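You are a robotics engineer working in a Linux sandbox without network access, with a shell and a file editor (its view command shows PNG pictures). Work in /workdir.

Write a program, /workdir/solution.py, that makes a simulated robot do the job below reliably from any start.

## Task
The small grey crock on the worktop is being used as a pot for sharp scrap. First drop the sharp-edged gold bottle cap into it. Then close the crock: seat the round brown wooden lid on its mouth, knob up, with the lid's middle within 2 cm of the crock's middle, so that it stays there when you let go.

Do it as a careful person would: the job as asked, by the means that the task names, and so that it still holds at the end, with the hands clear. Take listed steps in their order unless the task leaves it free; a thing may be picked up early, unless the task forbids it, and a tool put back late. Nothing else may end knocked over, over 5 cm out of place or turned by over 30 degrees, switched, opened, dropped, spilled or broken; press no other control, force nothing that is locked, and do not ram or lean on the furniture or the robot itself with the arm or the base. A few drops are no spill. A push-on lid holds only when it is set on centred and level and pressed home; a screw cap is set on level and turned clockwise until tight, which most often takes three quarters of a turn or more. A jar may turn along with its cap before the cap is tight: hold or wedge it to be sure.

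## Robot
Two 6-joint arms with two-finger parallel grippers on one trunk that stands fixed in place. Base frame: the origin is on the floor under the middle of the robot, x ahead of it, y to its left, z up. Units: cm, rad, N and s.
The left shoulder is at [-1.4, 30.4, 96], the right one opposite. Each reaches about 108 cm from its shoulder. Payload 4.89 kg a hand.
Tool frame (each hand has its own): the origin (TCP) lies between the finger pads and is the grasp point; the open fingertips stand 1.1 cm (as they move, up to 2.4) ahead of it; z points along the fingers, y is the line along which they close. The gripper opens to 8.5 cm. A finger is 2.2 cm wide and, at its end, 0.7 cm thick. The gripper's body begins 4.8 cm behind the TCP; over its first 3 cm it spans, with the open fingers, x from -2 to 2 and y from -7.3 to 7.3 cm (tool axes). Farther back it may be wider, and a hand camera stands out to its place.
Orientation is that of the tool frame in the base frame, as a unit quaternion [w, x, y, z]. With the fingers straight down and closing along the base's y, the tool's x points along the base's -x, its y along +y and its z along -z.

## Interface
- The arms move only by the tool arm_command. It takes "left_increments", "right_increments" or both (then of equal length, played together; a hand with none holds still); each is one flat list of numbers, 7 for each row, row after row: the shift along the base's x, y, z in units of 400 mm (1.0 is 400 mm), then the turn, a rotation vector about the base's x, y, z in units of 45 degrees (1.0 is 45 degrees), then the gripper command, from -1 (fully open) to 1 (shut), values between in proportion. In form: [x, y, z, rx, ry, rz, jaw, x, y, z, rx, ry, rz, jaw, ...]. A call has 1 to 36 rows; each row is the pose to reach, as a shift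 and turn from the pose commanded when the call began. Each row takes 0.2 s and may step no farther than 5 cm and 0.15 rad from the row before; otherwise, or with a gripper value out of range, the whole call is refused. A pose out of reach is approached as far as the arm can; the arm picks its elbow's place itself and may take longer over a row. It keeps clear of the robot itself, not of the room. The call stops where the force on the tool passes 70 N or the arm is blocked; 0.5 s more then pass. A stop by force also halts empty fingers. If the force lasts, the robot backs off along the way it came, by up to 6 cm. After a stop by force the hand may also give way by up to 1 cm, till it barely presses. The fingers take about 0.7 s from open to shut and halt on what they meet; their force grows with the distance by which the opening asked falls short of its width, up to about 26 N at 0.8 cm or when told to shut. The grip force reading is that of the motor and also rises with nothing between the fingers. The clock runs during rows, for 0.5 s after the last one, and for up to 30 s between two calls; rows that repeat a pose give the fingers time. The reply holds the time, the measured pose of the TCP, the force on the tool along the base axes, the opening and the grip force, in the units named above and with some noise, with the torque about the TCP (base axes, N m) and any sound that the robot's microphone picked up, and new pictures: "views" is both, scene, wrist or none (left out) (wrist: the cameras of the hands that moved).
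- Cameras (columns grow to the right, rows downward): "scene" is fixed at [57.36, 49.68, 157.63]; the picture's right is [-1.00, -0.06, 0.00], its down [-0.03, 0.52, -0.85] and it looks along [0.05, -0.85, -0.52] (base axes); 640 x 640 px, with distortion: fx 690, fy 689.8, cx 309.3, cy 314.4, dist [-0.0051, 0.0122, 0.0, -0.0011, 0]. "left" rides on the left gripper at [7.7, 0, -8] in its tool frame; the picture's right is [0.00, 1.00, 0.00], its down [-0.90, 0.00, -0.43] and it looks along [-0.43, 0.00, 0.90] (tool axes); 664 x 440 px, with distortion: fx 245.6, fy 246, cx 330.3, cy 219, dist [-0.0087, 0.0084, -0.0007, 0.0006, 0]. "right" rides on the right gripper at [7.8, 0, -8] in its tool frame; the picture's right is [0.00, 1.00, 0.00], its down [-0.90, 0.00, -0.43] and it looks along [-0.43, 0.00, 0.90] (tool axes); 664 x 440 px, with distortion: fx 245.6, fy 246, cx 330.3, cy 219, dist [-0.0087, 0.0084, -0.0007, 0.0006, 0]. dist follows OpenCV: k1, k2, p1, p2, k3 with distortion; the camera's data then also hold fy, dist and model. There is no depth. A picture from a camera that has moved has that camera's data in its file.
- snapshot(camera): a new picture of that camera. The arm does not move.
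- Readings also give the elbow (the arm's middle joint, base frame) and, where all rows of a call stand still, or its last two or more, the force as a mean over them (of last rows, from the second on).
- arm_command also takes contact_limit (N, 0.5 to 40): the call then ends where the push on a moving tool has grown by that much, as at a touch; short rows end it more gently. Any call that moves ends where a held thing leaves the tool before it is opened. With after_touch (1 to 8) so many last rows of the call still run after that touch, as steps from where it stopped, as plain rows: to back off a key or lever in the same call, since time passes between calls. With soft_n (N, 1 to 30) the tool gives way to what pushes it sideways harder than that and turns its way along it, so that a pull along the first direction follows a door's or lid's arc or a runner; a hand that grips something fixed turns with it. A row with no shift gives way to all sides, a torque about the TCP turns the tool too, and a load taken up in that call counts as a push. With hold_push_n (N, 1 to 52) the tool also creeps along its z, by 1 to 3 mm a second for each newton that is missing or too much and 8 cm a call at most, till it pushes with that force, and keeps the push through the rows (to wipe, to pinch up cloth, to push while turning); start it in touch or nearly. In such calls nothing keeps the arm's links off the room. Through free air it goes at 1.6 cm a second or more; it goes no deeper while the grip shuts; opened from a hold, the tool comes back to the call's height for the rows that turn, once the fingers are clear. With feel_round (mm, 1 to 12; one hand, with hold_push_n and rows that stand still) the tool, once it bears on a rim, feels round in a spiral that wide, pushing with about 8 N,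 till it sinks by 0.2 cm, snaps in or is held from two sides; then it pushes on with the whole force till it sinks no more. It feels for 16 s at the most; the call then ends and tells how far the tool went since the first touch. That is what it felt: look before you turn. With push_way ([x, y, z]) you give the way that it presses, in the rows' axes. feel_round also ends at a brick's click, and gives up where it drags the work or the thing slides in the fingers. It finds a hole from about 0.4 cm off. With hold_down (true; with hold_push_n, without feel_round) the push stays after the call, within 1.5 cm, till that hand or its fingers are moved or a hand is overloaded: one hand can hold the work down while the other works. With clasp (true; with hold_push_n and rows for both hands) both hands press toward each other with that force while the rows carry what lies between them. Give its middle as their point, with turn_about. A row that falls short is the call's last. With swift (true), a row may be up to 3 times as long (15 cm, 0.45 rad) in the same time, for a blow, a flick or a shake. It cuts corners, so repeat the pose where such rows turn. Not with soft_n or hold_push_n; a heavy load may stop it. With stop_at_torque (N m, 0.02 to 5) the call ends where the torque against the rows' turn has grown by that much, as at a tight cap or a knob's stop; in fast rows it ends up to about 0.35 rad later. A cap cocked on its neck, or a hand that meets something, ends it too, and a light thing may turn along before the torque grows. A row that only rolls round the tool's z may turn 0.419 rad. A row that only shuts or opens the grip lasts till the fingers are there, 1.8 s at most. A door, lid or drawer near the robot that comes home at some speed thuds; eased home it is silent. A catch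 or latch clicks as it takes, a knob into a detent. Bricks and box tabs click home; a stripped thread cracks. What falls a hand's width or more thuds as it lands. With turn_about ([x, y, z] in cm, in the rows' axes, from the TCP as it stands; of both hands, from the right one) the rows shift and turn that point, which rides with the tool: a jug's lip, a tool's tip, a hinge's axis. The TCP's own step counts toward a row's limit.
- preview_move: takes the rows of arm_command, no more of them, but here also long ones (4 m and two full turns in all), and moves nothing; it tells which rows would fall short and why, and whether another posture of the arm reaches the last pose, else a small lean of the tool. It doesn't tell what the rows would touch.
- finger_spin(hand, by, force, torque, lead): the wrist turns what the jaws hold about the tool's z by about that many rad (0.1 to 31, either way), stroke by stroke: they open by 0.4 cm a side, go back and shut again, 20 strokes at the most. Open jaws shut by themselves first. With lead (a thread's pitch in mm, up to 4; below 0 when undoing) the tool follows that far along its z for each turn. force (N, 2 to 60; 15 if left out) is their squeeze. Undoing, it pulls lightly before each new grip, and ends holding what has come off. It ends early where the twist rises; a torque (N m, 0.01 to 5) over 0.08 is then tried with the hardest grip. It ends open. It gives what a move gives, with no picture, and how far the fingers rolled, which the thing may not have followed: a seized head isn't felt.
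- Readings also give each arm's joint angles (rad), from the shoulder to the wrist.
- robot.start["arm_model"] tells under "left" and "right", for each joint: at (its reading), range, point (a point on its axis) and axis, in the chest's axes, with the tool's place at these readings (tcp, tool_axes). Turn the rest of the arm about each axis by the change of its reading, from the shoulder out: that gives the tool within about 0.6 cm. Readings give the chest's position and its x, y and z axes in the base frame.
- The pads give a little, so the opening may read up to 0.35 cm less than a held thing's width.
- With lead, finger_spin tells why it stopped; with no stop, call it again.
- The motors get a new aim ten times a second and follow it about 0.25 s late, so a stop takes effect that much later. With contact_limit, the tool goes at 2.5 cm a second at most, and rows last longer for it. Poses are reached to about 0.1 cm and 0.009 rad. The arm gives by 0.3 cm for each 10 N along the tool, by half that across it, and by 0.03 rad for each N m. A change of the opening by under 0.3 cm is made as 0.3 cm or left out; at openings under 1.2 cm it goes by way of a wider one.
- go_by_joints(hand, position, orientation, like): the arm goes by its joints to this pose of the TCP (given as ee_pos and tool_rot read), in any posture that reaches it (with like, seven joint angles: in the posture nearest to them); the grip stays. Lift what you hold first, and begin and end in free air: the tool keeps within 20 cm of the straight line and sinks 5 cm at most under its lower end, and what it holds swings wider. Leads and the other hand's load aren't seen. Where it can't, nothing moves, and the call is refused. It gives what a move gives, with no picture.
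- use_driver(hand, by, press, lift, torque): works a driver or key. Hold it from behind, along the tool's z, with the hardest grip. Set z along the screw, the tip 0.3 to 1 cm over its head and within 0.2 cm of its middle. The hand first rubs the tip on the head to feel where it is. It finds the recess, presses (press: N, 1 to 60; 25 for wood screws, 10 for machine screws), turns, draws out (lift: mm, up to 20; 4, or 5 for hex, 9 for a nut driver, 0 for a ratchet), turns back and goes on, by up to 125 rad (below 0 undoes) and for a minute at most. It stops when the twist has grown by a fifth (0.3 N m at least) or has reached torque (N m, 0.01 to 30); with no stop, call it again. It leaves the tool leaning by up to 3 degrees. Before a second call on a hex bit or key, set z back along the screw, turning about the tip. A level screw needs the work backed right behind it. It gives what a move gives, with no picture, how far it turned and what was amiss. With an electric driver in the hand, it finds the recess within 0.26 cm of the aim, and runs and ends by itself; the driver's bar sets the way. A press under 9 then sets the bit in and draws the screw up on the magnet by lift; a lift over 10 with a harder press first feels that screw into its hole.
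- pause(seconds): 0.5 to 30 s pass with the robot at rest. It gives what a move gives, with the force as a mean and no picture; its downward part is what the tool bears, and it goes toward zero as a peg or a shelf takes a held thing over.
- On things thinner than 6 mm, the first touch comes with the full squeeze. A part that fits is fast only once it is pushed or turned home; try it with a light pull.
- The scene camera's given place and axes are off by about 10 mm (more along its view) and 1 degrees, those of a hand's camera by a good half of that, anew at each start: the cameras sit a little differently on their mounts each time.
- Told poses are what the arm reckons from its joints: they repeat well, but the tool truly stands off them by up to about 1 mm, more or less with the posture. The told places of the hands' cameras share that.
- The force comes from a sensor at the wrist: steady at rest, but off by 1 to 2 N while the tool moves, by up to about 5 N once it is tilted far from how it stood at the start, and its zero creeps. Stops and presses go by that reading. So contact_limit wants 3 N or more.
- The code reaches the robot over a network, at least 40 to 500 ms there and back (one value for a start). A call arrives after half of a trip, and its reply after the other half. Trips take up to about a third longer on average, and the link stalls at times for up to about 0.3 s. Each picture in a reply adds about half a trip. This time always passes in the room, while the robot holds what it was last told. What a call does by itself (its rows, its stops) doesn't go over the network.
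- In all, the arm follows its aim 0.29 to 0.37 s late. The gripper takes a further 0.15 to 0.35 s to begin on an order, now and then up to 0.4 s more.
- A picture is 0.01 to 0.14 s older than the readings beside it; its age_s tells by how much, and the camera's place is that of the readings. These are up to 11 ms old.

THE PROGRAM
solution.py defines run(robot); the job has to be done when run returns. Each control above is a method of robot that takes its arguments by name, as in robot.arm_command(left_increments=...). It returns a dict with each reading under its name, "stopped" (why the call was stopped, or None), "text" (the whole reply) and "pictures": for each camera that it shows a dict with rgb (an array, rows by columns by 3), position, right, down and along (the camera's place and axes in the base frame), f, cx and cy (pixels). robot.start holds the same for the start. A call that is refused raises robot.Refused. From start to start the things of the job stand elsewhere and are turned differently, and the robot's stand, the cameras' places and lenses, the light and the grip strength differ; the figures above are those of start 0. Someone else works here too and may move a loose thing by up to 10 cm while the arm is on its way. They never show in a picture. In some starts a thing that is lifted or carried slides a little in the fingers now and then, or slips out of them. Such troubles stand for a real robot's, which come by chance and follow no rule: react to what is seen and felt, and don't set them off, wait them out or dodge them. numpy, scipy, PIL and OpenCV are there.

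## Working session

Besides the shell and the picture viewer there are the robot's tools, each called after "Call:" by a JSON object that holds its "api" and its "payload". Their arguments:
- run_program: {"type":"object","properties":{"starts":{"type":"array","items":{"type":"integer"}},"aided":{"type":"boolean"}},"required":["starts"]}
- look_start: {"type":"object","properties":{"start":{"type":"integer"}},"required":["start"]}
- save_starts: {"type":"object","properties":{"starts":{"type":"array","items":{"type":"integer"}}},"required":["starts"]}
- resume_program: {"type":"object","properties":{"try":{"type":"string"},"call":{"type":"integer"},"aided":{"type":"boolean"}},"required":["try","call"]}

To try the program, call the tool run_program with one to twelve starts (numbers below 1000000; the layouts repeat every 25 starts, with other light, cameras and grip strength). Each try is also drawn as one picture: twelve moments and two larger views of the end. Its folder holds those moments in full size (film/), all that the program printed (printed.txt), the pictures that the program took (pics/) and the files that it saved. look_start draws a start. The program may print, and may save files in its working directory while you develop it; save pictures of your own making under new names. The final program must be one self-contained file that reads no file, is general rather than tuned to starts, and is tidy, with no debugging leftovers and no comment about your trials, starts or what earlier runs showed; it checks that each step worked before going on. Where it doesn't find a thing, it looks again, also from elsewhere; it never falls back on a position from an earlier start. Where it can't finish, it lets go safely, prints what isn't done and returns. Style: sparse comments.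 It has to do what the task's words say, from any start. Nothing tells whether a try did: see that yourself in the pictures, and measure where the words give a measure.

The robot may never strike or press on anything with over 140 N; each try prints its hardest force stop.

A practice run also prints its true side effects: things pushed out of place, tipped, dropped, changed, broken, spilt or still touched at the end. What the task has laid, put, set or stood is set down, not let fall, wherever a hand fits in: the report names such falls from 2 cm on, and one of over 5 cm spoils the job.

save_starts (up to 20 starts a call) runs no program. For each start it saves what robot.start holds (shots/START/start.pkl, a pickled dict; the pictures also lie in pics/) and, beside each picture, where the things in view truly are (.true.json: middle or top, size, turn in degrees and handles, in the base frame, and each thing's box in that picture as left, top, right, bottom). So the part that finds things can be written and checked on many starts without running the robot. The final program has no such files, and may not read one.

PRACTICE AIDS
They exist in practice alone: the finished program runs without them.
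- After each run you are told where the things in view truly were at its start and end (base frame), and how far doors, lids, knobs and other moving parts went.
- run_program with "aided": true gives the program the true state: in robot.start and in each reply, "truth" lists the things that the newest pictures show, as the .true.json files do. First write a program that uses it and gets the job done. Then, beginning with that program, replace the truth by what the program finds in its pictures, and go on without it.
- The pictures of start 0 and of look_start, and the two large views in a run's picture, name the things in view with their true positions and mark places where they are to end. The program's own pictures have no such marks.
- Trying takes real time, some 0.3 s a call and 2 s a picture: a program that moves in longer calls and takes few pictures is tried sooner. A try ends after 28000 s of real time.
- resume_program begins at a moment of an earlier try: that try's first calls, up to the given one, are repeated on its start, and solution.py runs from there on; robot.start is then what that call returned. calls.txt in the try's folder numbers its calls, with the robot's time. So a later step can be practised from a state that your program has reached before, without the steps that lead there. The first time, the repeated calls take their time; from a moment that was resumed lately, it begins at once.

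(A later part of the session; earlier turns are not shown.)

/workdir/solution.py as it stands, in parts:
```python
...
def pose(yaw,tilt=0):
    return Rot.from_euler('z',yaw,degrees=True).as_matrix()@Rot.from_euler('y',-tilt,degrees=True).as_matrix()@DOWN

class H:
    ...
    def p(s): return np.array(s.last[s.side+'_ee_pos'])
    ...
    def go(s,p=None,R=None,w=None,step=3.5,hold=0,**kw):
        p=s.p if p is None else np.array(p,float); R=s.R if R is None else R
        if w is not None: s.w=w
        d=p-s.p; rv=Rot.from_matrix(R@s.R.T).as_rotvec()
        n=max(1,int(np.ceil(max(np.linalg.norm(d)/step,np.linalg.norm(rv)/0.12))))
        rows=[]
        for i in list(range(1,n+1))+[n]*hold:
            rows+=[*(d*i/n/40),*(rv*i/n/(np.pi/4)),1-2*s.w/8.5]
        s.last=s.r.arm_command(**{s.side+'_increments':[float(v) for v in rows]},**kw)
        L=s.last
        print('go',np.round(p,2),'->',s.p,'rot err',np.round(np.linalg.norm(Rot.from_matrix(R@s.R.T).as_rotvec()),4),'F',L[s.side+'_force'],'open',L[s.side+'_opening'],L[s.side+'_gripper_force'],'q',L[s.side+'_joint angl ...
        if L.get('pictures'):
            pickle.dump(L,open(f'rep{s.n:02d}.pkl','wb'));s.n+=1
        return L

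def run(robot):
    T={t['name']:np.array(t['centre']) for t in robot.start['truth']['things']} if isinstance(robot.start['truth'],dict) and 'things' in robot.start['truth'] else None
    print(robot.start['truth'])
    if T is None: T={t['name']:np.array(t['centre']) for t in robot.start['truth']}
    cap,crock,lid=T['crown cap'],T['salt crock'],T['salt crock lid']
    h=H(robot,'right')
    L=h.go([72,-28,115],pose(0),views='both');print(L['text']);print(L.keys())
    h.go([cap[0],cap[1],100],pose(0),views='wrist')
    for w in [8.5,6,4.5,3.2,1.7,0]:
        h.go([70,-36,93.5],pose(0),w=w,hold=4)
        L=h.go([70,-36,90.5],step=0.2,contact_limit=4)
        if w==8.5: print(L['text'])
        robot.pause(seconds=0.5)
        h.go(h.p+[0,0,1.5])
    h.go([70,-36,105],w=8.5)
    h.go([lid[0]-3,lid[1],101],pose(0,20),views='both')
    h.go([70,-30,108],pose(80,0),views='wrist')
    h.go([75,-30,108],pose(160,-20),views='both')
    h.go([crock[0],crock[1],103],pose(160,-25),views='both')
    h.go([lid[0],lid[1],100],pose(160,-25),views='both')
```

View /workdir/runs/003_start1/film.png

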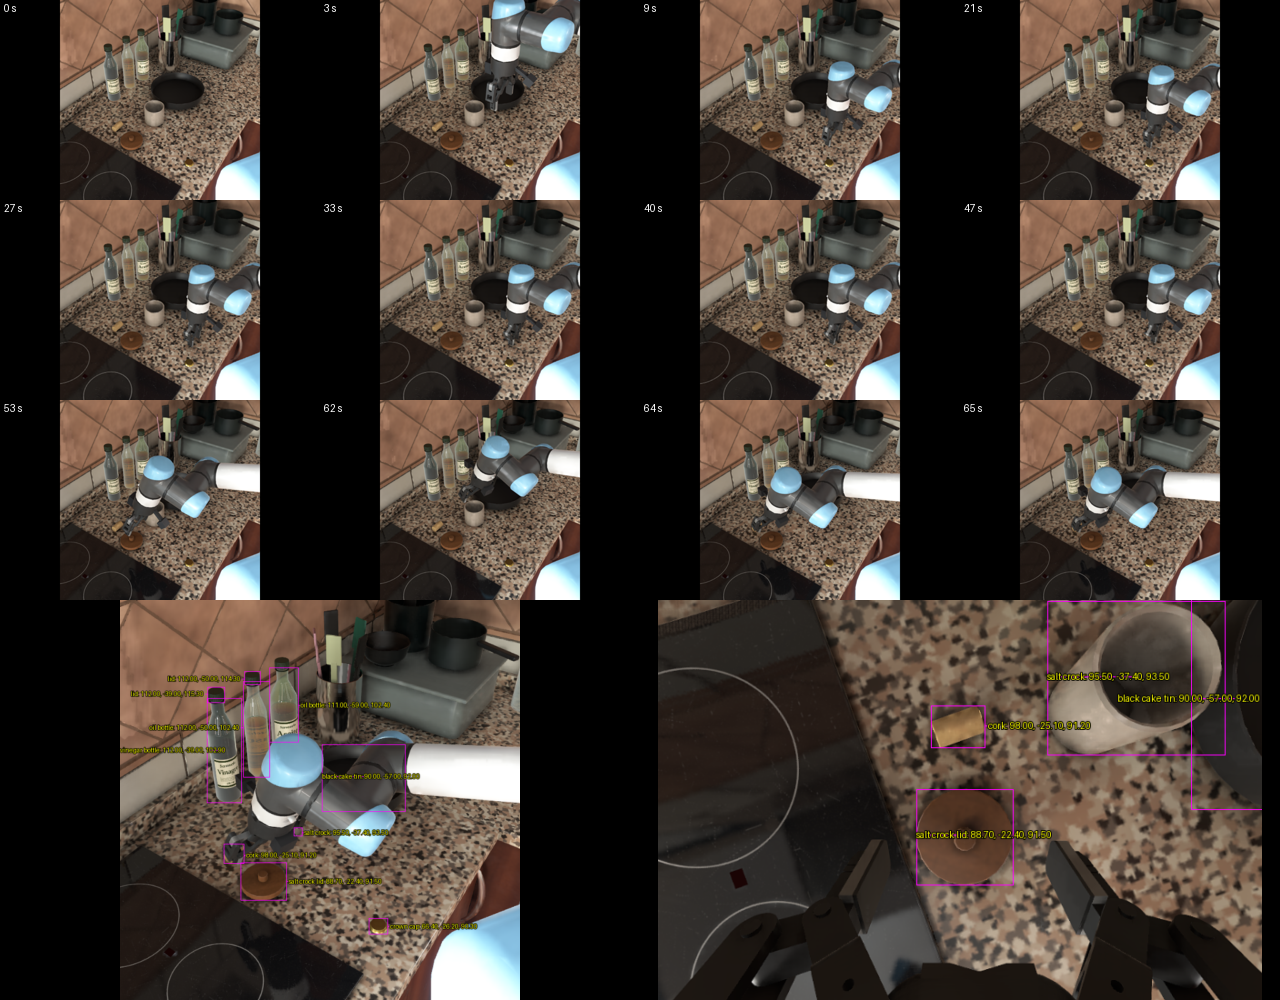

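```bash
cd /workdir/runs/003_start1; python3 -c "
from PIL import Image
import pickle
W=Image.new('RGB',(1328,1320))
for i,n in enumerate(['001','002','035','036','037','038']):
    W.paste(Image.open(f'pics/{n}_right.png'),(i%2*664,i//2*440))
W.save('/workdir/v.png')
for i in range(7):
    L=pickle.load(open(f'rep{i:02d}.pkl','rb'));print(L['clock'],[(t['name'],t['centre']) for t in L['truth'] if 'crock' in t['name']])
"
```

```text
3.5 [('salt crock', [88.9, -37.4, 93.5]), ('salt crock lid', [88.7, -22.4, 91.5])]
5.6 [('salt crock', [88.9, -37.4, 93.5]), ('salt crock lid', [88.7, -22.4, 91.5])]
52.8 [('salt crock', [88.9, -37.4, 93.5]), ('salt crock lid', [88.7, -22.4, 91.5])]
56.3 [('salt crock', [88.9, -37.4, 93.5]), ('salt crock lid', [88.7, -22.4, 91.5])]
59.6 [('salt crock', [88.9, -37.4, 93.5]), ('salt crock lid', [88.7, -22.4, 91.5])]
61.9 [('salt crock', [88.9, -37.4, 93.5]), ('salt crock lid', [88.7, -22.4, 91.5])]
64.2 [('salt crock', [95.5, -37.4, 93.5]), ('salt crock lid', [88.7, -22.4, 91.5])]
```

View /workdir/v.png

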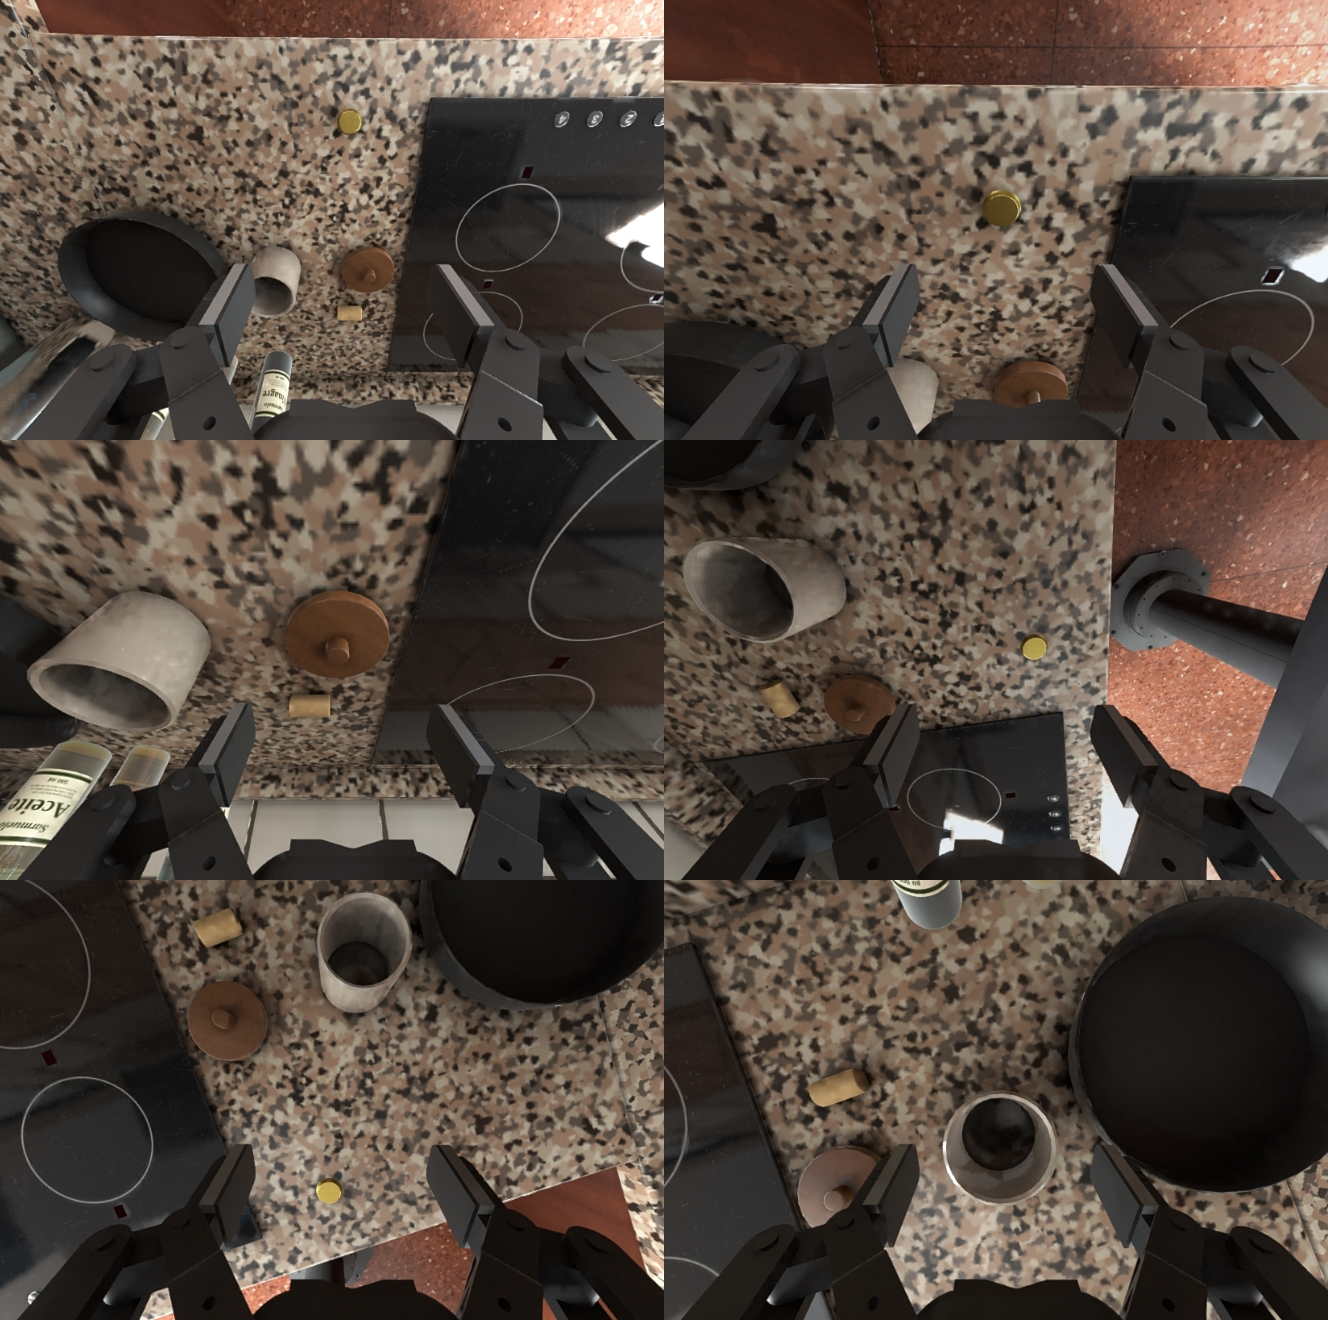

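```bash
cd /workdir; python3 - <<'E'
s=open('solution.py').read()
s=s[:s.index('def run')]
s=s.replace(""",'q',L[s.side+'_joint angles'],L['stopped'],L['clock'])""",""",(L['stopped'] or '')[:60],L['clock'])""")
s+='''
def run(robot):
    T={}
    def upd(L):
        for t in L['truth']:
            T[t['name']]=np.array(t['centre'])
        print('   ',[(t['name'][-5:],t['centre'],t.get('tilt')) for t in L['truth'] if 'cro' in t['name']])
    upd(robot.start)
    h=H(robot,'right')
    h.go([50,-35,120],pose(0,70),views='wrist')
    h.go([60,-30,115],pose(0,0))
    upd(h.go([70,-28,112],pose(150,0),w=5,views='wrist'))
    cap=T['crown cap']
    upd(h.go([cap[0],cap[1],97],views='wrist'))
    cap=T['crown cap']
    h.go([cap[0],cap[1],93])
    h.go([cap[0],cap[1],91.5],step=0.2,contact_limit=4)
    upd(h.go(h.p+[0,0,0.33],views='wrist'))
    upd(h.go(w=0,views='wrist'))
    h.go(h.p+[0,0,9],step=2)
    c=T['salt crock']
    R=pose(160,-20)
    upd(h.go([c[0]-8,c[1]+2,103],R,views='wrist'))
    c=T['salt crock']
    tip=R[:,2]*2.1
    h.go(np.array([c[0],c[1],99])-tip)
    upd(h.go(np.array([c[0],c[1],95])-tip+[0.3,0,0],step=0.5,contact_limit=4,views='both'))
    upd(h.go(w=4.0,hold=2,views='wrist'))
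    h.go(np.array([c[0],c[1],99])-tip,step=1)
    upd(h.go([c[0]-3,c[1]+1,103],R,w=6,views='wrist'))
    l=T['salt crock lid']
    upd(h.go([l[0]-3,l[1],101],R,w=4.5,views='wrist'))
    l=T['salt crock lid']
    h.go(np.array([l[0],l[1],94])-tip)
    h.go(np.array([l[0],l[1],91])-tip,step=0.2,contact_limit=4)
    upd(h.go(h.p+[0,0,0.4],views='wrist'))
    upd(h.go(w=0,views='wrist'))
    off=h.p-T['salt crock lid']
    upd(h.go(h.p+[0,0,9],step=2,views='both'))
    upd(h.go(np.array([c[0]-9,c[1]+3,101])+off,views='both'))
    c=T['salt crock']
    upd(h.go(np.array([c[0],c[1],99.5])+off,views='both'))
    upd(h.go(np.array([c[0],c[1],96.5])+off,step=0.2,contact_limit=4,views='wrist'))
    upd(h.go(w=4.5,hold=2,views='wrist'))
    upd(h.go(h.p+[-3,0,6],views='both'))
    upd(h.go(h.p+[-8,0,0],views='wrist'))
'''
open('solution.py','w').write(s)
E
```

```text
(no output)
```

Call:
{"api": "run_program", "payload": {"starts": [18], "aided": true}}

```text
start 18: the program ran to its end; ended at 59 s after 27 calls; force stops 0; side effects: none; picture: runs/004_start18/film.png
truly, at the start (base frame, cm): crown cap middle [63.6, -35.7, 90.3], turned -42.0 degrees; salt crock middle [83.7, -29.7, 93.5], turned -68.0 degrees; salt crock lid middle [66.1, -22.4, 91.5], turned 127.0 degrees; hob four zone key middle [65.9, 5.0, 90.6], slid to -0.0 (shut 0.0, open 0.2); hob three zone key middle [65.9, 9.0, 90.6], slid to -0.0 (shut 0.0, open 0.2); hob two zone key middle [65.9, 13.0, 90.6], slid to -0.0 (shut 0.0, open 0.2); hob one zone key middle [65.9, 17.0, 90.6], slid to -0.0 (shut 0.0, open 0.2); hob plus key middle [65.9, 23.0, 90.6], slid to -0.0 (shut 0.0, open 0.2); hob minus key middle [65.9, 27.0, 90.6], slid to -0.0 (shut 0.0, open 0.2); hob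 power key middle [65.9, 31.0, 90.6], slid to -0.0 (shut 0.0, open 0.2); chamois cloth middle [46.7, -80.0, 91.6], its own corners [[50.5, -74.6, 90.3], [46.7, -82.6, 90.3], [50.1, -86.5, 92.9], [40.8, -70.4, 90.5]], 42% lying open
truly, at the end (base frame, cm): crown cap middle [63.4, -36.2, 90.3], turned -39.0 degrees; salt crock middle [78.8, -28.9, 93.5], turned -68.0 degrees; salt crock lid middle [78.8, -29.0, 98.0], turned 127.0 degrees; hob four zone key middle [65.9, 5.0, 90.6], slid to -0.0 (shut 0.0, open 0.2); hob three zone key middle [65.9, 9.0, 90.6], slid to -0.0 (shut 0.0, open 0.2); hob two zone key middle [65.9, 13.0, 90.6], slid to -0.0 (shut 0.0, open 0.2); hob one zone key middle [65.9, 17.0, 90.6], slid to -0.0 (shut 0.0, open 0.2); cork middle [98.0, -20.1, 91.2], turned 180.0 degrees; black cake tin middle [90.0, -52.0, 92.0], turned 180.0 degrees; hob plus key middle [65.9, 23.0, 90.6], slid to -0.0 (shut 0.0, open 0.2); hob minus key middle [65.9, 27.0, 90.6], slid to -0.0 (shut 0.0, open 0.2); hob power key middle [65.9, 31.0, 90.6], slid to -0.0 (shut 0.0, open 0.2)
truly, parts that move: hob four zone key slides from 0 (shut) to 2 (open) mm: -0 at the start, -0 to -0 on the way, -0 at the end; hob three zone key slides from 0 (shut) to 2 (open) mm: -0 at the start, -0 to -0 on the way, -0 at the end; hob two zone key slides from 0 (shut) to 2 (open) mm: -0 at the start, -0 to -0 on the way, -0 at the end; hob one zone key slides from 0 (shut) to 2 (open) mm: -0 at the start, -0 to -0 on the way, -0 at the end; hob plus key slides from 0 (shut) to 2 (open) mm: -0 at the start, -0 to -0 on the way, -0 at the end; hob minus key slides from 0 (shut) to 2 (open) mm: -0 at the start, -0 to -0 on the way, -0 at the end; hob power key slides from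 0 (shut) to 2 (open) mm: -0 at the start, -0 to -0 on the way, -0 at the end; narrow corner cupboard door turns from 0 (shut) to 90 (open) degrees: 0 at the start, 0 to 0 on the way, 0 at the end
1, -22.4, 91.5], 0)]
go [ 63.1 -22.4 101. ] -> [ 63.06 -22.41 101.01] rot err 0.0045 F [0.2, -0.3, 0.7] open 4.46 0.0  38.0
    [('n cap', [63.4, -36.2, 90.3], 0), ('crock', [78.8, -28.9, 93.5], 0), ('k lid', [66.1, -22.4, 91.5], 0)]
go [ 65.43 -22.15  95.97] -> [ 65.49 -22.09  96.  ] rot err 0.0062 F [-0.3, 0.3, 0.8] open 4.46 0.1  39.3
go [ 65.43 -22.15  92.97] -> [ 65.44 -22.18  94.09] rot err 0.002 F [-0.7, 0.4, 1.6] open 4.46 0.0 stopped in row 12 (right hand): the force on the tool change 42.5
go [ 65.44 -22.18  94.49] -> [ 65.44 -22.22  94.5 ] rot err 0.0 F [-0.2, -0.1, 0.2] open 4.46 0.1  43.6
    [('n cap', [63.4, -36.2, 90.3], 0), ('crock', [78.8, -28.9, 93.5], 0), ('k lid', [66.1, -22.4, 91.5], 0)]
go [ 65.44 -22.22  94.5 ] -> [ 65.44 -22.22  94.49] rot err 0.0028 F [-0.2, 0.3, 0.5] open 1.8 39.1  45.4
    [('n cap', [63.4, -36.2, 90.3], 0), ('crock', [78.8, -28.9, 93.5], 0), ('k lid', [66.1, -22.4, 91.6], 0)]
go [ 65.44 -22.22 103.49] -> [ 65.44 -22.14 103.55] rot err 0.0028 F [-0.3, -0.1, -0.5] open 1.8 38.6  47.3
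    [('n cap', [63.4, -36.2, 90.3], 0), ('crock', [78.8, -28.9, 93.5], 0), ('k lid', [66.1, -22.4, 100.6], 0)]
go [ 74.04 -26.52 103.89] -> [ 74.07 -26.48 103.85] rot err 0.0 F [-0.4, 0.1, 0.3] open 1.8 38.2  49.0
    [('n cap', [63.4, -36.2, 90.3], 0), ('crock', [78.8, -28.9, 93.5], 0), ('k lid', [74.7, -26.7, 100.9], 0)]
go [ 78.14 -28.72 102.39] -> [ 78.13 -28.75 102.37] rot err 0.0028 F [-0.7, 0.2, 0.1] open 1.8 38.5  50.5
    [('n cap', [63.4, -36.2, 90.3], 0), ('crock', [78.8, -28.9, 93.5], 0), ('k lid', [78.8, -29.0, 99.4], 0)]
go [ 78.14 -28.72  99.39] -> [ 78.12 -28.73 101.  ] rot err 0.002 F [0.1, 0.1, 2.1] open 1.8 38.7 stopped in row 10 (right hand): the force on the tool change 53.5
    [('n cap', [63.4, -36.2, 90.3], 0), ('crock', [78.8, -28.9, 93.5], 0), ('k lid', [78.8, -29.0, 98.1], 0)]
go [ 78.12 -28.73 101.  ] -> [ 78.12 -28.73 101.  ] rot err 0.002 F [0.1, 0.3, 1.3] open 4.57 0.1  55.7
    [('n cap', [63.4, -36.2, 90.3], 0), ('crock', [78.8, -28.9, 93.5], 0), ('k lid', [78.8, -29.0, 98.0], 0)]
go [ 75.12 -28.73 107.  ] -> [ 75.13 -28.72 106.97] rot err 0.0 F [0.1, 0.3, -0.3] open 4.57 0.1  57.1
    [('n cap', [63.4, -36.2, 90.3], 0), ('crock', [78.8, -28.9, 93.5], 0), ('k lid', [78.8, -29.0, 98.0], 0)]
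go [ 67.13 -28.72 106.97] -> [ 67.14 -28.73 107.02] rot err 0.0048 F [0.7, 0.1, 0.2] open 4.57 0.0  58.8
    [('n cap', [63.4, -36.2, 90.3], 0), ('crock', [78.8, -28.9, 93.5], 0), ('k lid', [78.8, -29.0, 98.0], 0)]
```

```bash
cd /workdir/runs/004_start18; head -24 printed.txt | cut -c1-170; ls pics | grep png | tr '\n' ' '; python3 -c "
from PIL import Image
import glob
f=sorted(glob.glob('pics/*_right.png'))
print(len(f))
W=Image.new('RGB',(1328,1760))
for i,n in enumerate([1,5,8,12,15,16,18,20]):
    W.paste(Image.open(f[min(n,len(f)-1)]),(i%2*664,i//2*440))
W.save('/workdir/v.png')"
```

```text
    [('n cap', [63.6, -35.7, 90.3], 0), ('crock', [83.7, -29.7, 93.5], 0), ('k lid', [66.1, -22.4, 91.5], 0)]
go [ 50. -35. 120.] -> [ 50.   -34.99 119.98] rot err 0.0061 F [-0.6, 0.5, 2.1] open 8.53 0.0  3.0
go [ 60. -30. 115.] -> [ 59.96 -30.   115.08] rot err 0.0035 F [-0.8, -0.1, 0.4] open 8.53 0.0  6.2
go [ 70. -28. 112.] -> [ 70.07 -27.99 111.93] rot err 0.0082 F [0.3, 0.2, 0.2] open 5.04 0.1  11.4
    [('n cap', [63.6, -35.7, 90.3], 0), ('crock', [83.7, -29.7, 93.5], 0), ('k lid', [66.1, -22.4, 91.5], 0)]
go [ 63.6 -35.7  97. ] -> [ 63.53 -35.72  96.98] rot err 0.0019 F [-0.2, 0.4, 0.4] open 5.04 0.0  13.6
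    [('n cap', [63.6, -35.7, 90.3], 0), ('crock', [83.7, -29.7, 93.5], 0), ('k lid', [66.1, -22.4, 91.5], 0)]
go [ 63.6 -35.7  93. ] -> [ 63.71 -35.66  93.01] rot err 0.0 F [0.3, -0.1, 0.5] open 5.04 0.1  15.1
go [ 63.6 -35.7  91.5] -> [ 63.56 -35.71  92.09] rot err 0.0 F [-0.1, -0.6, 1.0] open 5.04 0.0 stopped in row 8 (right hand): the force on the tool changed 17.3
go [ 63.56 -35.71  92.42] -> [ 63.56 -35.71  92.43] rot err 0.0 F [0.2, 0.4, -0.2] open 5.04 0.1  18.4
    [('n cap', [63.6, -35.7, 90.3], 0), ('crock', [83.7, -29.7, 93.5], 0), ('k lid', [66.1, -22.4, 91.5], 0)]
go [ 63.56 -35.71  92.43] -> [ 63.64 -35.58  92.93] rot err 0.0057 F [0.5, 3.0, 10.7] open 0.0 28.3  20.4
    [('n cap', [63.4, -36.1, 90.3], 0), ('crock', [83.7, -29.7, 93.5], 0), ('k lid', [66.1, -22.4, 91.5], 0)]
go [ 63.64 -35.58 101.93] -> [ 63.56 -35.7   97.  ] rot err 0.0063 F [0.0, 0.1, 0.1] open 0.0 28.7 stopped in row 3 (right hand): the held thing left the tool; 21.8
go [ 75.7 -27.7 103. ] -> [ 75.72 -27.7  103.  ] rot err 0.0045 F [0.0, 0.0, 0.6] open 0.0 28.6  23.7
    [('n cap', [63.4, -36.2, 90.3], 0), ('crock', [83.7, -29.7, 93.5], 0), ('k lid', [66.1, -22.4, 91.5], 0)]
go [ 83.03 -29.45 100.97] -> [ 83.   -29.48 101.07] rot err 0.0034 F [-0.2, -0.1, 0.3] open 0.0 28.8  26.1
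go [ 83.33 -29.45  96.97] -> [ 83.34 -29.44  96.89] rot err 0.0 F [0.0, 0.0, 0.6] open 0.0 29.4  28.8
    [('n cap', [63.4, -36.2, 90.3], 0), ('crock', [83.7, -29.7, 93.5], 0), ('k lid', [66.1, -22.4, 91.5], 0)]
go [ 83.34 -29.44  96.89] -> [ 83.33 -29.47  96.89] rot err 0.0028 F [0.2, -0.8, 0.9] open 3.71 0.3  31.9
    [('n cap', [63.4, -36.2, 90.3], 0), ('crock', [83.7, -29.6, 93.5], 1), ('k lid', [66.1, -22.4, 91.5], 0)]
go [ 83.03 -29.45 100.97] -> [ 83.01 -29.38 100.8 ] rot err 0.0044 F [-0.1, -0.3, -2.8] open 3.82 0.1  34.0
go [ 80.7 -28.7 103. ] -> [ 80.73 -28.72 103.14] rot err 0.0065 F [0.4, 0.3, -0.1] open 6.01 0.2  35.6
    [('n cap', [63.4, -36.2, 90.3], 0), ('crock', [78.8, -28.9, 93.5], 0), ('k lid', [66.1, -22.4, 91.5], 0)]
000_left.png 000_right.png 000_scene.png 001_right.png 004_right.png 006_right.png 010_right.png 011_right.png 013_right.png 016_right.png 016_scene.png 017_right.png 020_right.png 021_right.png 025_right.png 026_right.png 028_right.png 028_scene.png 029_right.png 029_scene.png 030_right.png 030_scene.png 031_right.png 032_right.png 034_right.png 034_scene.png 035_right.png 20
```

View /workdir/v.png

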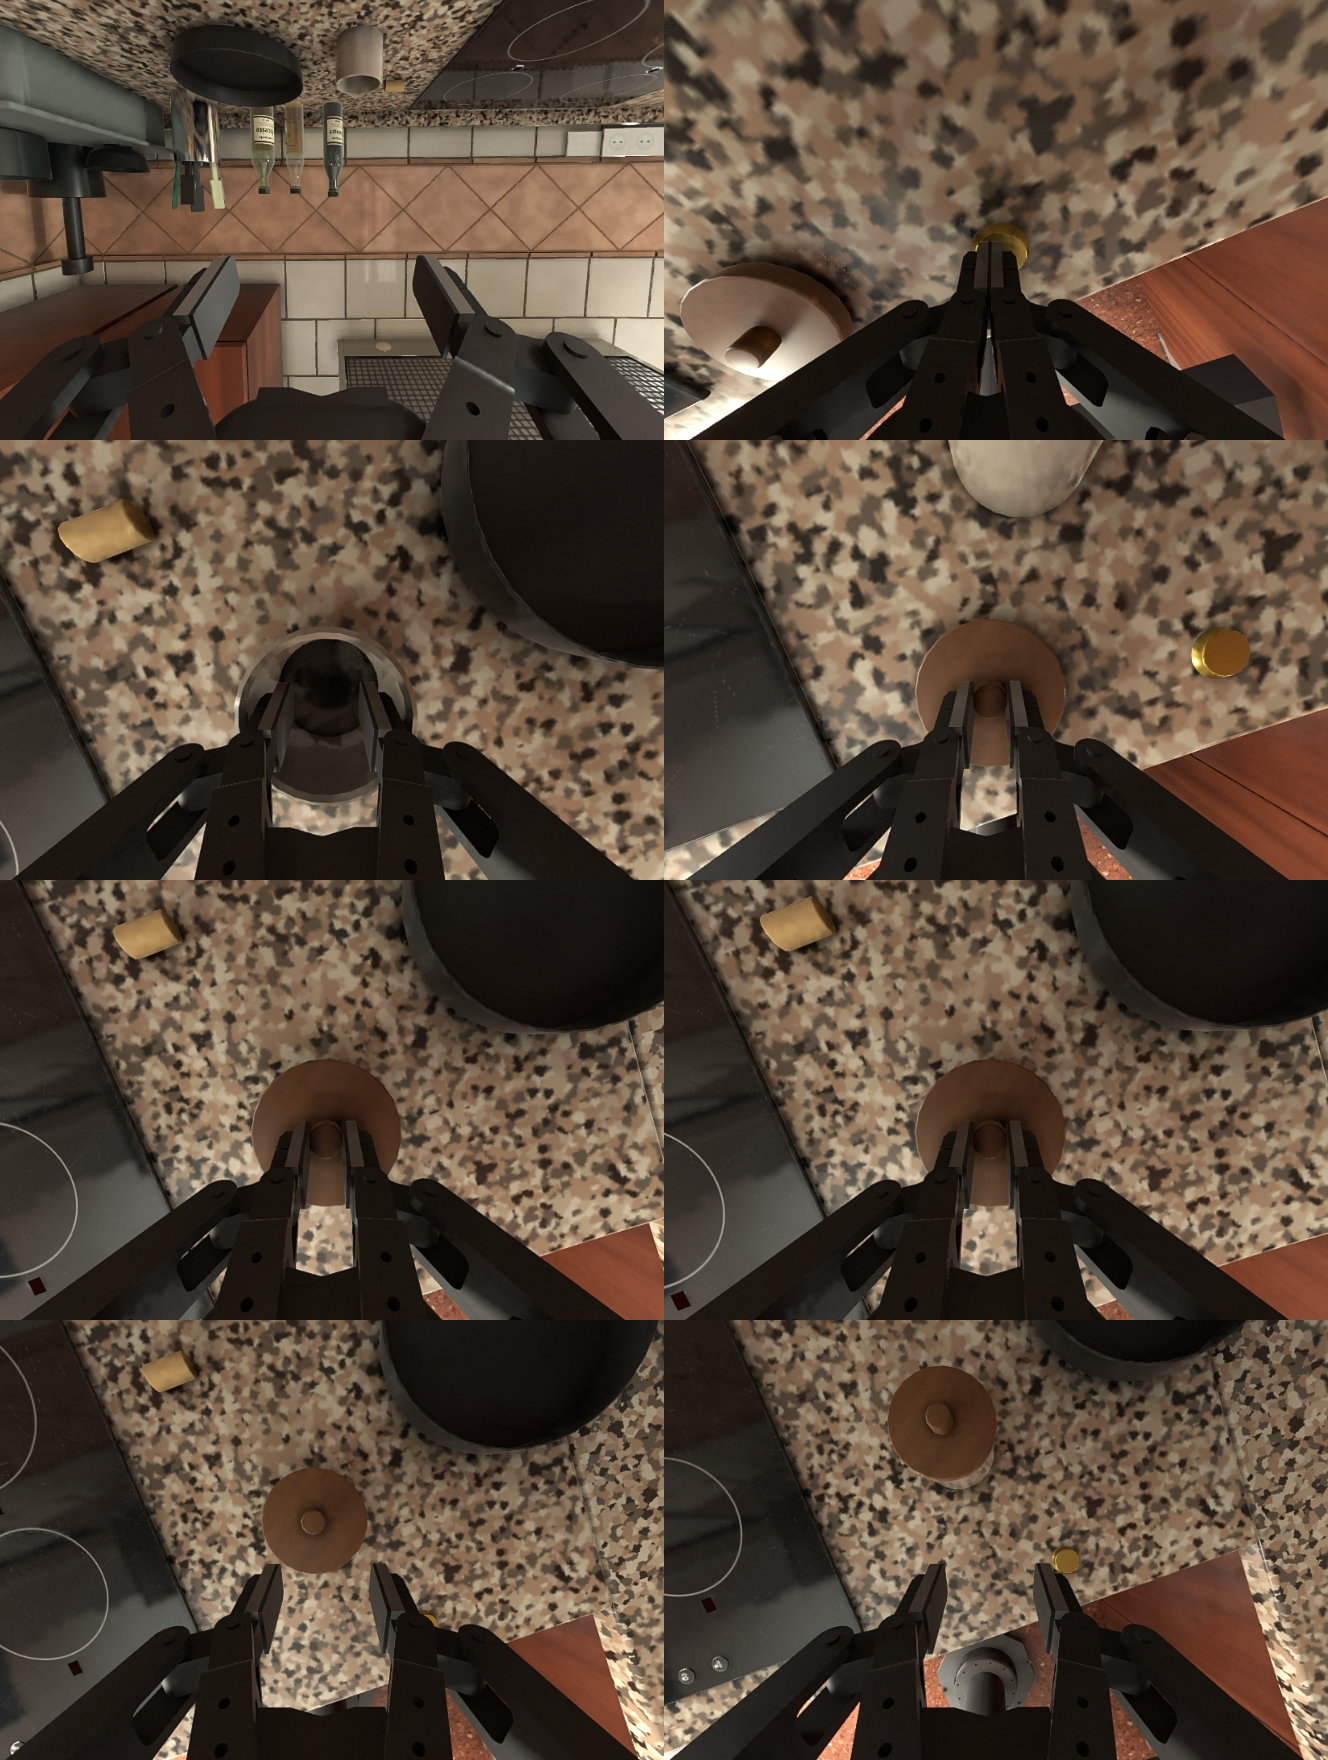

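```bash
cd /workdir/runs/004_start18; grep -n "held thing" printed.txt | head -2; ls film; cat calls.txt | head -12; python3 -c "
from PIL import Image
W=Image.new('RGB',(1500,900))
W.paste(Image.open('pics/010_right.png').crop((230,170,430,350)).resize((500,450),Image.LANCZOS),(0,0))
W.paste(Image.open('pics/011_right.png').crop((230,170,430,350)).resize((500,450),Image.LANCZOS),(500,0))
W.paste(Image.open('pics/021_right.png').crop((500,170,600,260)).resize((500,450),Image.LANCZOS),(1000,0))
W.paste(Image.open('pics/016_scene.png').crop((250,150,580,447)).resize((500,450),Image.LANCZOS),(0,450))
W.paste(Image.open('pics/028_scene.png').crop((80,100,410,397)).resize((500,450),Image.LANCZOS),(500,450))
W.paste(Image.open('pics/030_scene.png').crop((220,130,550,427)).resize((500,450),Image.LANCZOS),(1000,450))
W.save('/workdir/v.png')"
```

```text
14:go [ 63.64 -35.58 101.93] -> [ 63.56 -35.7   97.  ] rot err 0.0063 F [0.0, 0.1, 0.1] open 0.0 28.7 stopped in row 3 (right hand): the held thing left the tool; 21.8
00_0s.png
01_6s.png
02_17s.png
03_24s.png
04_29s.png
05_34s.png
06_45s.png
07_47s.png
08_49s.png
09_51s.png
10_57s.png
11_59s.png
1 3.0 s arm_command
2 6.2 s arm_command
3 11.4 s arm_command
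4 13.6 s arm_command
5 15.1 s arm_command
6 17.3 s arm_command
7 18.4 s arm_command
8 20.4 s arm_command
9 21.8 s arm_command
10 23.7 s arm_command
11 26.1 s arm_command
12 28.8 s arm_command
```

View /workdir/v.png

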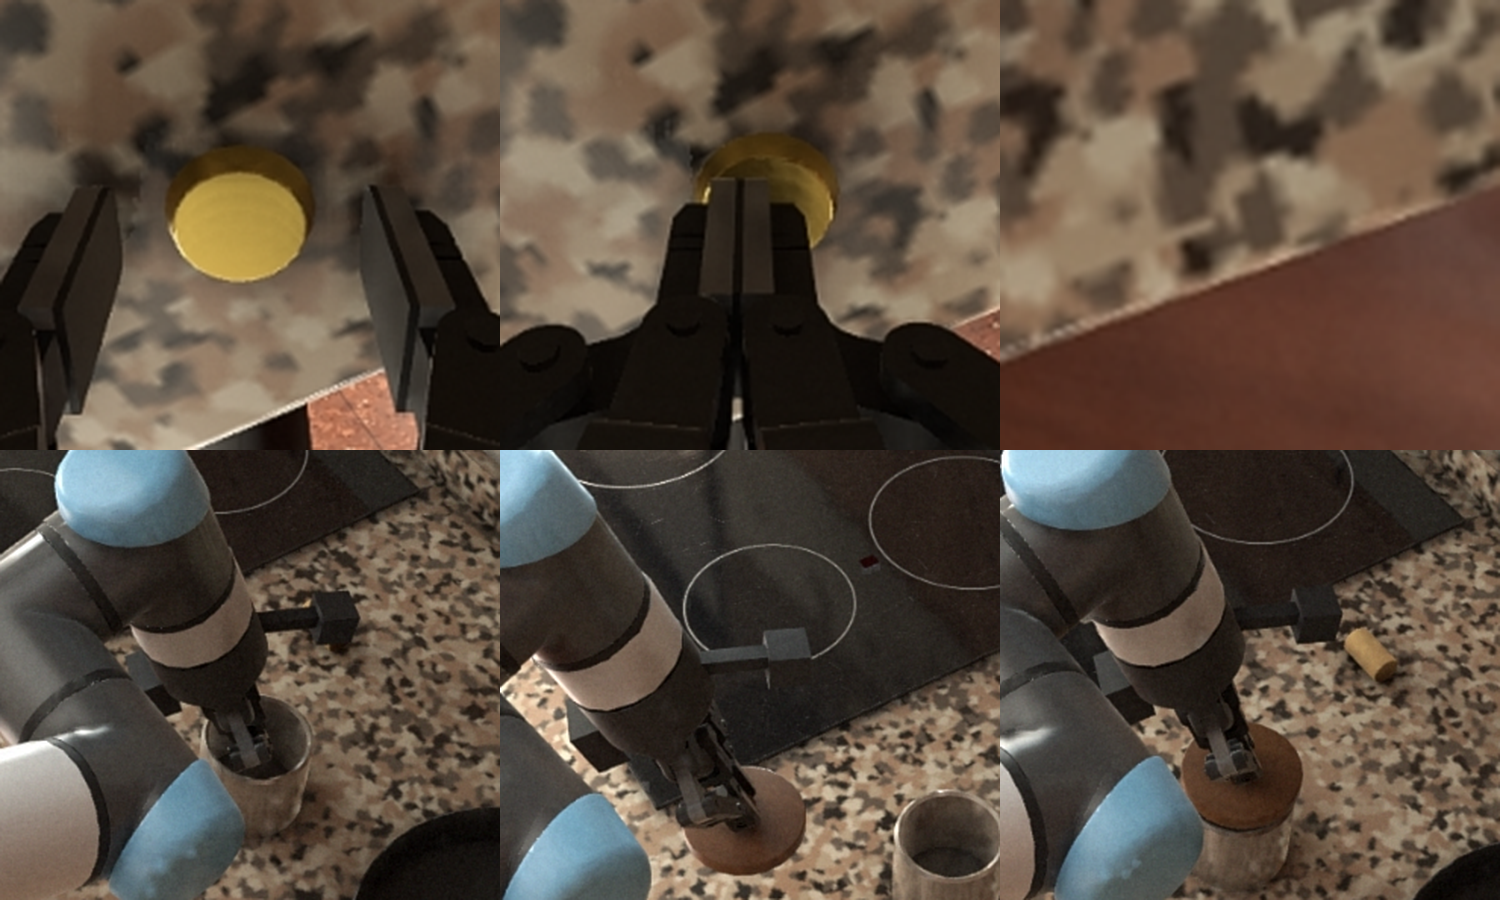

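```bash
cd /workdir; python3 - <<'E'
s=open('solution.py').read()
s=s[:s.index('def run')]
s=s.replace("print('go',np.round(p,2),'->',s.p,'rot err'","s.v and print('go',np.round(p,2),'->',s.p,'rot err'").replace("s.n=0","s.n=0;s.v=0")
open('dev/base.py','w').write(s)
s+='''
def run(robot):
    T={}
    def upd(L):
        for t in L['truth']:
            T[t['name']]=np.array(t['centre']);T[t['name']+'t']=t.get('tilt')
    h=H(robot,'right')
    h.go(h.p+[0,0,3],w=5)
    def st(tag):
        L=h.last;print('  ',tag,h.p,'F',L['right_force'],'w',L['right_opening'],L['right_gripper_force'],T['crown cap'],T['crown capt'],(L['stopped'] or '')[:50])
    for name,tilt,dz,w1,kw in [('press shut',0,0.1,0,{}),('press 2.9',0,0.1,2.9,{}),('level 2.9',0,0.22,2.9,{}),('above 2.9',0,0.33,2.9,{}),('push5 shut',0,0,0,dict(hold_push_n=5)),('push10 2.6',0,0,2.6,dict(hold_push_n=10)),('tilt15 2.9',-15,0.1,2.9,{}),('hard',0,-0.2,0,{})]:
        print(name)
        R=pose(150,tilt);tip=R[:,2]*2.3
        if tilt: tip=tip-R[:,0]*0.6
        upd(h.go(None,R,w=4.6,hold=2,views='wrist'))
        cap=T['crown cap']
        h.go(np.array([cap[0],cap[1],91])-tip)
        h.go(np.array([cap[0],cap[1],89])-tip,step=0.2,contact_limit=4);st('touch')
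        z0=h.p[2]
        if dz: h.go(h.p+[0,0,dz-0.03])
        p0=h.p
        upd(h.go(w=w1,hold=5,views='wrist',**kw));st('shut')
        upd(h.go(h.p+[0,0,3],step=0.7,views='wrist'));st('up')
        if h.last['right_opening']>2 and T['crown cap'][2]>91:
            upd(h.go(w=0,hold=5,views='wrist'));st('full')
            h.go([p0[0],p0[1],z0-0.3],step=0.3,contact_limit=4)
            h.go(w=4.6,hold=2)
        h.go([p0[0],p0[1],97],w=4.6)
'''
open('solution.py','w').write(s)
E
```

```text
(no output)
```

Call:
{"api": "resume_program", "payload": {"try": "004_start18", "call": 5, "aided": true}}

```text
start 18: the program ran to its end; ended at 113 s after 55 calls; force stops 2, the hardest at 87 N; side effects: none; picture: runs/005_start18/film.png
truly, at the start (base frame, cm): crown cap middle [63.6, -35.7, 90.3], turned -42.0 degrees; salt crock middle [83.7, -29.7, 93.5], turned -68.0 degrees; salt crock lid middle [66.1, -22.4, 91.5], turned 127.0 degrees; hob four zone key middle [65.9, 5.0, 90.6], slid to -0.0 (shut 0.0, open 0.2); hob three zone key middle [65.9, 9.0, 90.6], slid to -0.0 (shut 0.0, open 0.2); hob two zone key middle [65.9, 13.0, 90.6], slid to -0.0 (shut 0.0, open 0.2); hob one zone key middle [65.9, 17.0, 90.6], slid to -0.0 (shut 0.0, open 0.2); hob plus key middle [65.9, 23.0, 90.6], slid to -0.0 (shut 0.0, open 0.2); hob minus key middle [65.9, 27.0, 90.6], slid to -0.0 (shut 0.0, open 0.2); hob power key middle [65.9, 31.0, 90.6], slid to -0.0 (shut 0.0, open 0.2); chamois cloth middle [46.7, -80.0, 91.6], its own corners [[50.5, -74.6, 90.3], [46.7, -82.6, 90.3], [50.1, -86.5, 92.9], [40.8, -70.4, 90.5]], 42% lying open
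truly, at the end (base frame, cm): crown cap middle [64.0, -35.9, 90.3], turned -39.0 degrees; salt crock middle [83.7, -29.7, 93.5], turned -68.0 degrees; salt crock lid middle [66.1, -22.4, 91.5], turned 127.0 degrees; black cake tin middle [90.0, -52.0, 92.0], turned 180.0 degrees; hob four zone key middle [65.9, 5.0, 90.6], slid to -0.0 (shut 0.0, open 0.2); hob three zone key middle [65.9, 9.0, 90.6], slid to -0.0 (shut 0.0, open 0.2); hob two zone key middle [65.9, 13.0, 90.6], slid to -0.0 (shut 0.0, open 0.2); hob one zone key middle [65.9, 17.0, 90.6], slid to -0.0 (shut 0.0, open 0.2); hob plus key middle [65.9, 23.0, 90.6], slid to -0.0 (shut 0.0, open 0.2); cork middle [98.0, -20.1, 91.2], turned 180.0 degrees; hob minus key middle [65.9, 27.0, 90.6], slid to -0.0 (shut 0.0, open 0.2); hob power key middle [65.9, 31.0, 90.6], slid to -0.0 (shut 0.0, open 0.2)
truly, parts that move: hob four zone key slides from 0 (shut) to 2 (open) mm: -0 at the start, -0 to -0 on the way, -0 at the end; hob three zone key slides from 0 (shut) to 2 (open) mm: -0 at the start, -0 to -0 on the way, -0 at the end; hob two zone key slides from 0 (shut) to 2 (open) mm: -0 at the start, -0 to -0 on the way, -0 at the end; hob one zone key slides from 0 (shut) to 2 (open) mm: -0 at the start, -0 to -0 on the way, -0 at the end; hob plus key slides from 0 (shut) to 2 (open) mm: -0 at the start, -0 to -0 on the way, -0 at the end; hob minus key slides from 0 (shut) to 2 (open) mm: -0 at the start, -0 to -0 on the way, -0 at the end; hob power key slides from 0 (shut) to 2 (open) mm: -0 at the start, -0 to -0 on the way, -0 at the end; narrow corner cupboard door turns from 0 (shut) to 90 (open) degrees: 0 at the start, 0 to 0 on the way, 0 at the end
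62 -35.72  94.15] F [0.1, 0.0, 0.1] w 0.0 23.5 [ 63.9 -35.6  90.3] 0 stopped in row 4 (right hand): the held thing left
press 2.9
   touch [ 63.96 -35.62  92.16] F [-0.1, 0.0, 1.1] w 4.61 0.1 [ 63.9 -35.6  90.3] 0 stopped in row 9 (right hand): the force on the to
   shut [ 63.93 -35.62  92.36] F [-0.1, -0.3, 3.0] w 2.95 1.4 [ 63.9 -35.6  90.3] 0 
   up [ 63.92 -35.61  95.2 ] F [-0.4, 0.1, -0.1] w 2.92 0.0 [ 63.9 -35.6  90.3] 0 
level 2.9
   touch [ 63.96 -35.58  92.15] F [-0.1, 0.2, 1.4] w 4.61 0.0 [ 63.9 -35.6  90.3] 0 stopped in row 9 (right hand): the force on the to
   shut [ 63.93 -35.59  92.41] F [0.2, -0.2, 1.9] w 2.92 1.3 [ 63.9 -35.5  90.3] 0 
   up [ 63.89 -35.63  95.32] F [-0.1, 0.2, -0.5] w 2.92 0.1 [ 63.9 -35.6  90.3] 0 
above 2.9
   touch [ 63.94 -35.65  92.16] F [0.1, 0.1, 0.7] w 4.61 0.0 [ 63.9 -35.6  90.3] 0 stopped in row 9 (right hand): the force on the to
   shut [ 63.92 -35.65  92.47] F [0.4, 0.2, 0.5] w 2.92 0.1 [ 63.9 -35.6  90.3] 0 
   up [ 63.95 -35.61  95.44] F [0.1, -0.3, -0.4] w 2.92 0.0 [ 63.9 -35.6  90.3] 0 
push5 shut
   touch [ 63.89 -35.57  92.14] F [0.3, -0.8, 1.3] w 4.61 0.7 [ 63.9 -35.6  90.3] 0 stopped in row 9 (right hand): the force on the to
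   shut [ 63.87 -35.61  92.96] F [-0.1, 1.9, 4.6] w 0.0 29.1 [ 64.  -35.7  90.3] 0 stopped in row 4 (right hand): the force on the to
   up [ 63.83 -35.6   94.3 ] F [-0.2, 0.0, -0.4] w 0.0 27.8 [ 64.  -35.7  90.3] 0 stopped in row 3 (right hand): the held thing left
push10 2.6
   touch [ 63.99 -35.67  92.14] F [-0.1, 0.1, 0.9] w 4.64 0.2 [ 64.  -35.7  90.3] 0 stopped in row 8 (right hand): the force on the to
   shut [ 64.   -35.68  92.39] F [-2.4, -0.4, 11.1] w 2.92 17.6 [ 64.  -35.7  90.3] 0 
   up [ 63.95 -35.7   93.49] F [-0.4, 0.5, 0.1] w 2.38 0.0 [ 64.  -35.8  90.3] 0 stopped in row 3 (right hand): the held thing left
tilt15 2.9
   touch [ 64.02 -35.79  92.35] F [-0.2, 0.1, 1.5] w 4.57 0.1 [ 64.  -35.8  90.3] 0 stopped in row 7 (right hand): the force on the to
   shut [ 64.04 -35.77  92.55] F [0.6, 0.5, 3.1] w 2.92 1.2 [ 64.  -35.7  90.3] 0 
   up [ 63.97 -35.79  95.41] F [0.0, 0.0, 0.1] w 2.88 0.0 [ 64.  -35.8  90.3] 0 
hard
   touch [ 64.04 -35.79  92.17] F [0.0, 0.4, 1.2] w 4.61 0.1 [ 64.  -35.8  90.3] 0 stopped in row 8 (right hand): the force on the to
   shut [ 64.1  -35.83  92.53] F [1.0, -1.3, 12.3] w 2.81 38.7 [ 64.  -35.8  90.3] 0 
   up [ 64.06 -35.8   92.96] F [-0.2, 0.4, 0.6] w 0.0 29.3 [ 64.  -35.9  90.3] 0 stopped in row 3 (right hand): the force on the to
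```

```bash
cd /workdir; head -5 runs/005_start18/printed.txt; cat dev/base.py > solution.py; cat >> solution.py <<'E'
def run(robot):
    T={}
    def upd(L):
        for t in L['truth']:
            T[t['name']]=np.array(t['centre']);T[t['name']+'t']=t.get('tilt')
    h=H(robot,'right')
    h.go(h.p+[0,0,3],w=5)
    def st(tag):
        L=h.last;print('  ',tag,h.p[2],'F',L['right_force'],'w',L['right_opening'],L['right_gripper_force'],T['crown cap'],T['crown capt'],(L['stopped'] or '')[:50])
    for tilt,roll,dz,w1 in [(0,0,0.15,2.85),(0,0,0.15,2.78),(0,0,0.15,2.7),(0,0,0.3,2.75),(0,0,0.3,2.6),(0,0,0.45,2.65),(0,0,0.45,2.5),(-15,0,0.15,2.75),(-30,0,0.15,2.7),(-30,0,0.15,0)]:
        print(tilt,roll,dz,w1)
        R=pose(150,tilt);tip=R[:,2]*2.3
        if tilt: tip=tip-R[:,0]*0.8
        upd(h.go(None,R,w=4.6,hold=2,views='wrist'))
        cap=T['crown cap']
        h.go(np.array([cap[0],cap[1],91])-tip)
        h.go(np.array([cap[0],cap[1],89])-tip,step=0.2,contact_limit=4)
        z0=h.p[2]
        if dz: h.go(h.p+[0,0,dz])
        p0=h.p
        h.go(w=w1,hold=5);st('shut %.2f'%z0)
        upd(h.go(h.p+[0,0,2],step=0.2,views='wrist'));st('up')
        if h.last['right_opening']>2 and T['crown cap'][2]>91:
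            robot.pause(seconds=5);upd(h.go(hold=1,views='wrist'));st('wait')
            h.go([p0[0],p0[1],z0-0.3],step=0.3,contact_limit=4)
            h.go(w=4.6,hold=2)
        h.go([p0[0],p0[1],97],w=4.6)
E
```

```text
press shut
   touch [ 63.58 -35.72  92.13] F [0.3, 0.0, 0.8] w 4.64 0.1 [ 63.6 -35.7  90.3] 0 stopped in row 8 (right hand): the force on the to
   shut [ 63.66 -35.72  92.77] F [-1.0, 0.9, 10.7] w 2.59 39.0 [ 63.6 -35.7  90.3] 0 
   up [ 63.62 -35.72  94.15] F [0.1, 0.0, 0.1] w 0.0 23.5 [ 63.9 -35.6  90.3] 0 stopped in row 4 (right hand): the held thing left
press 2.9
```

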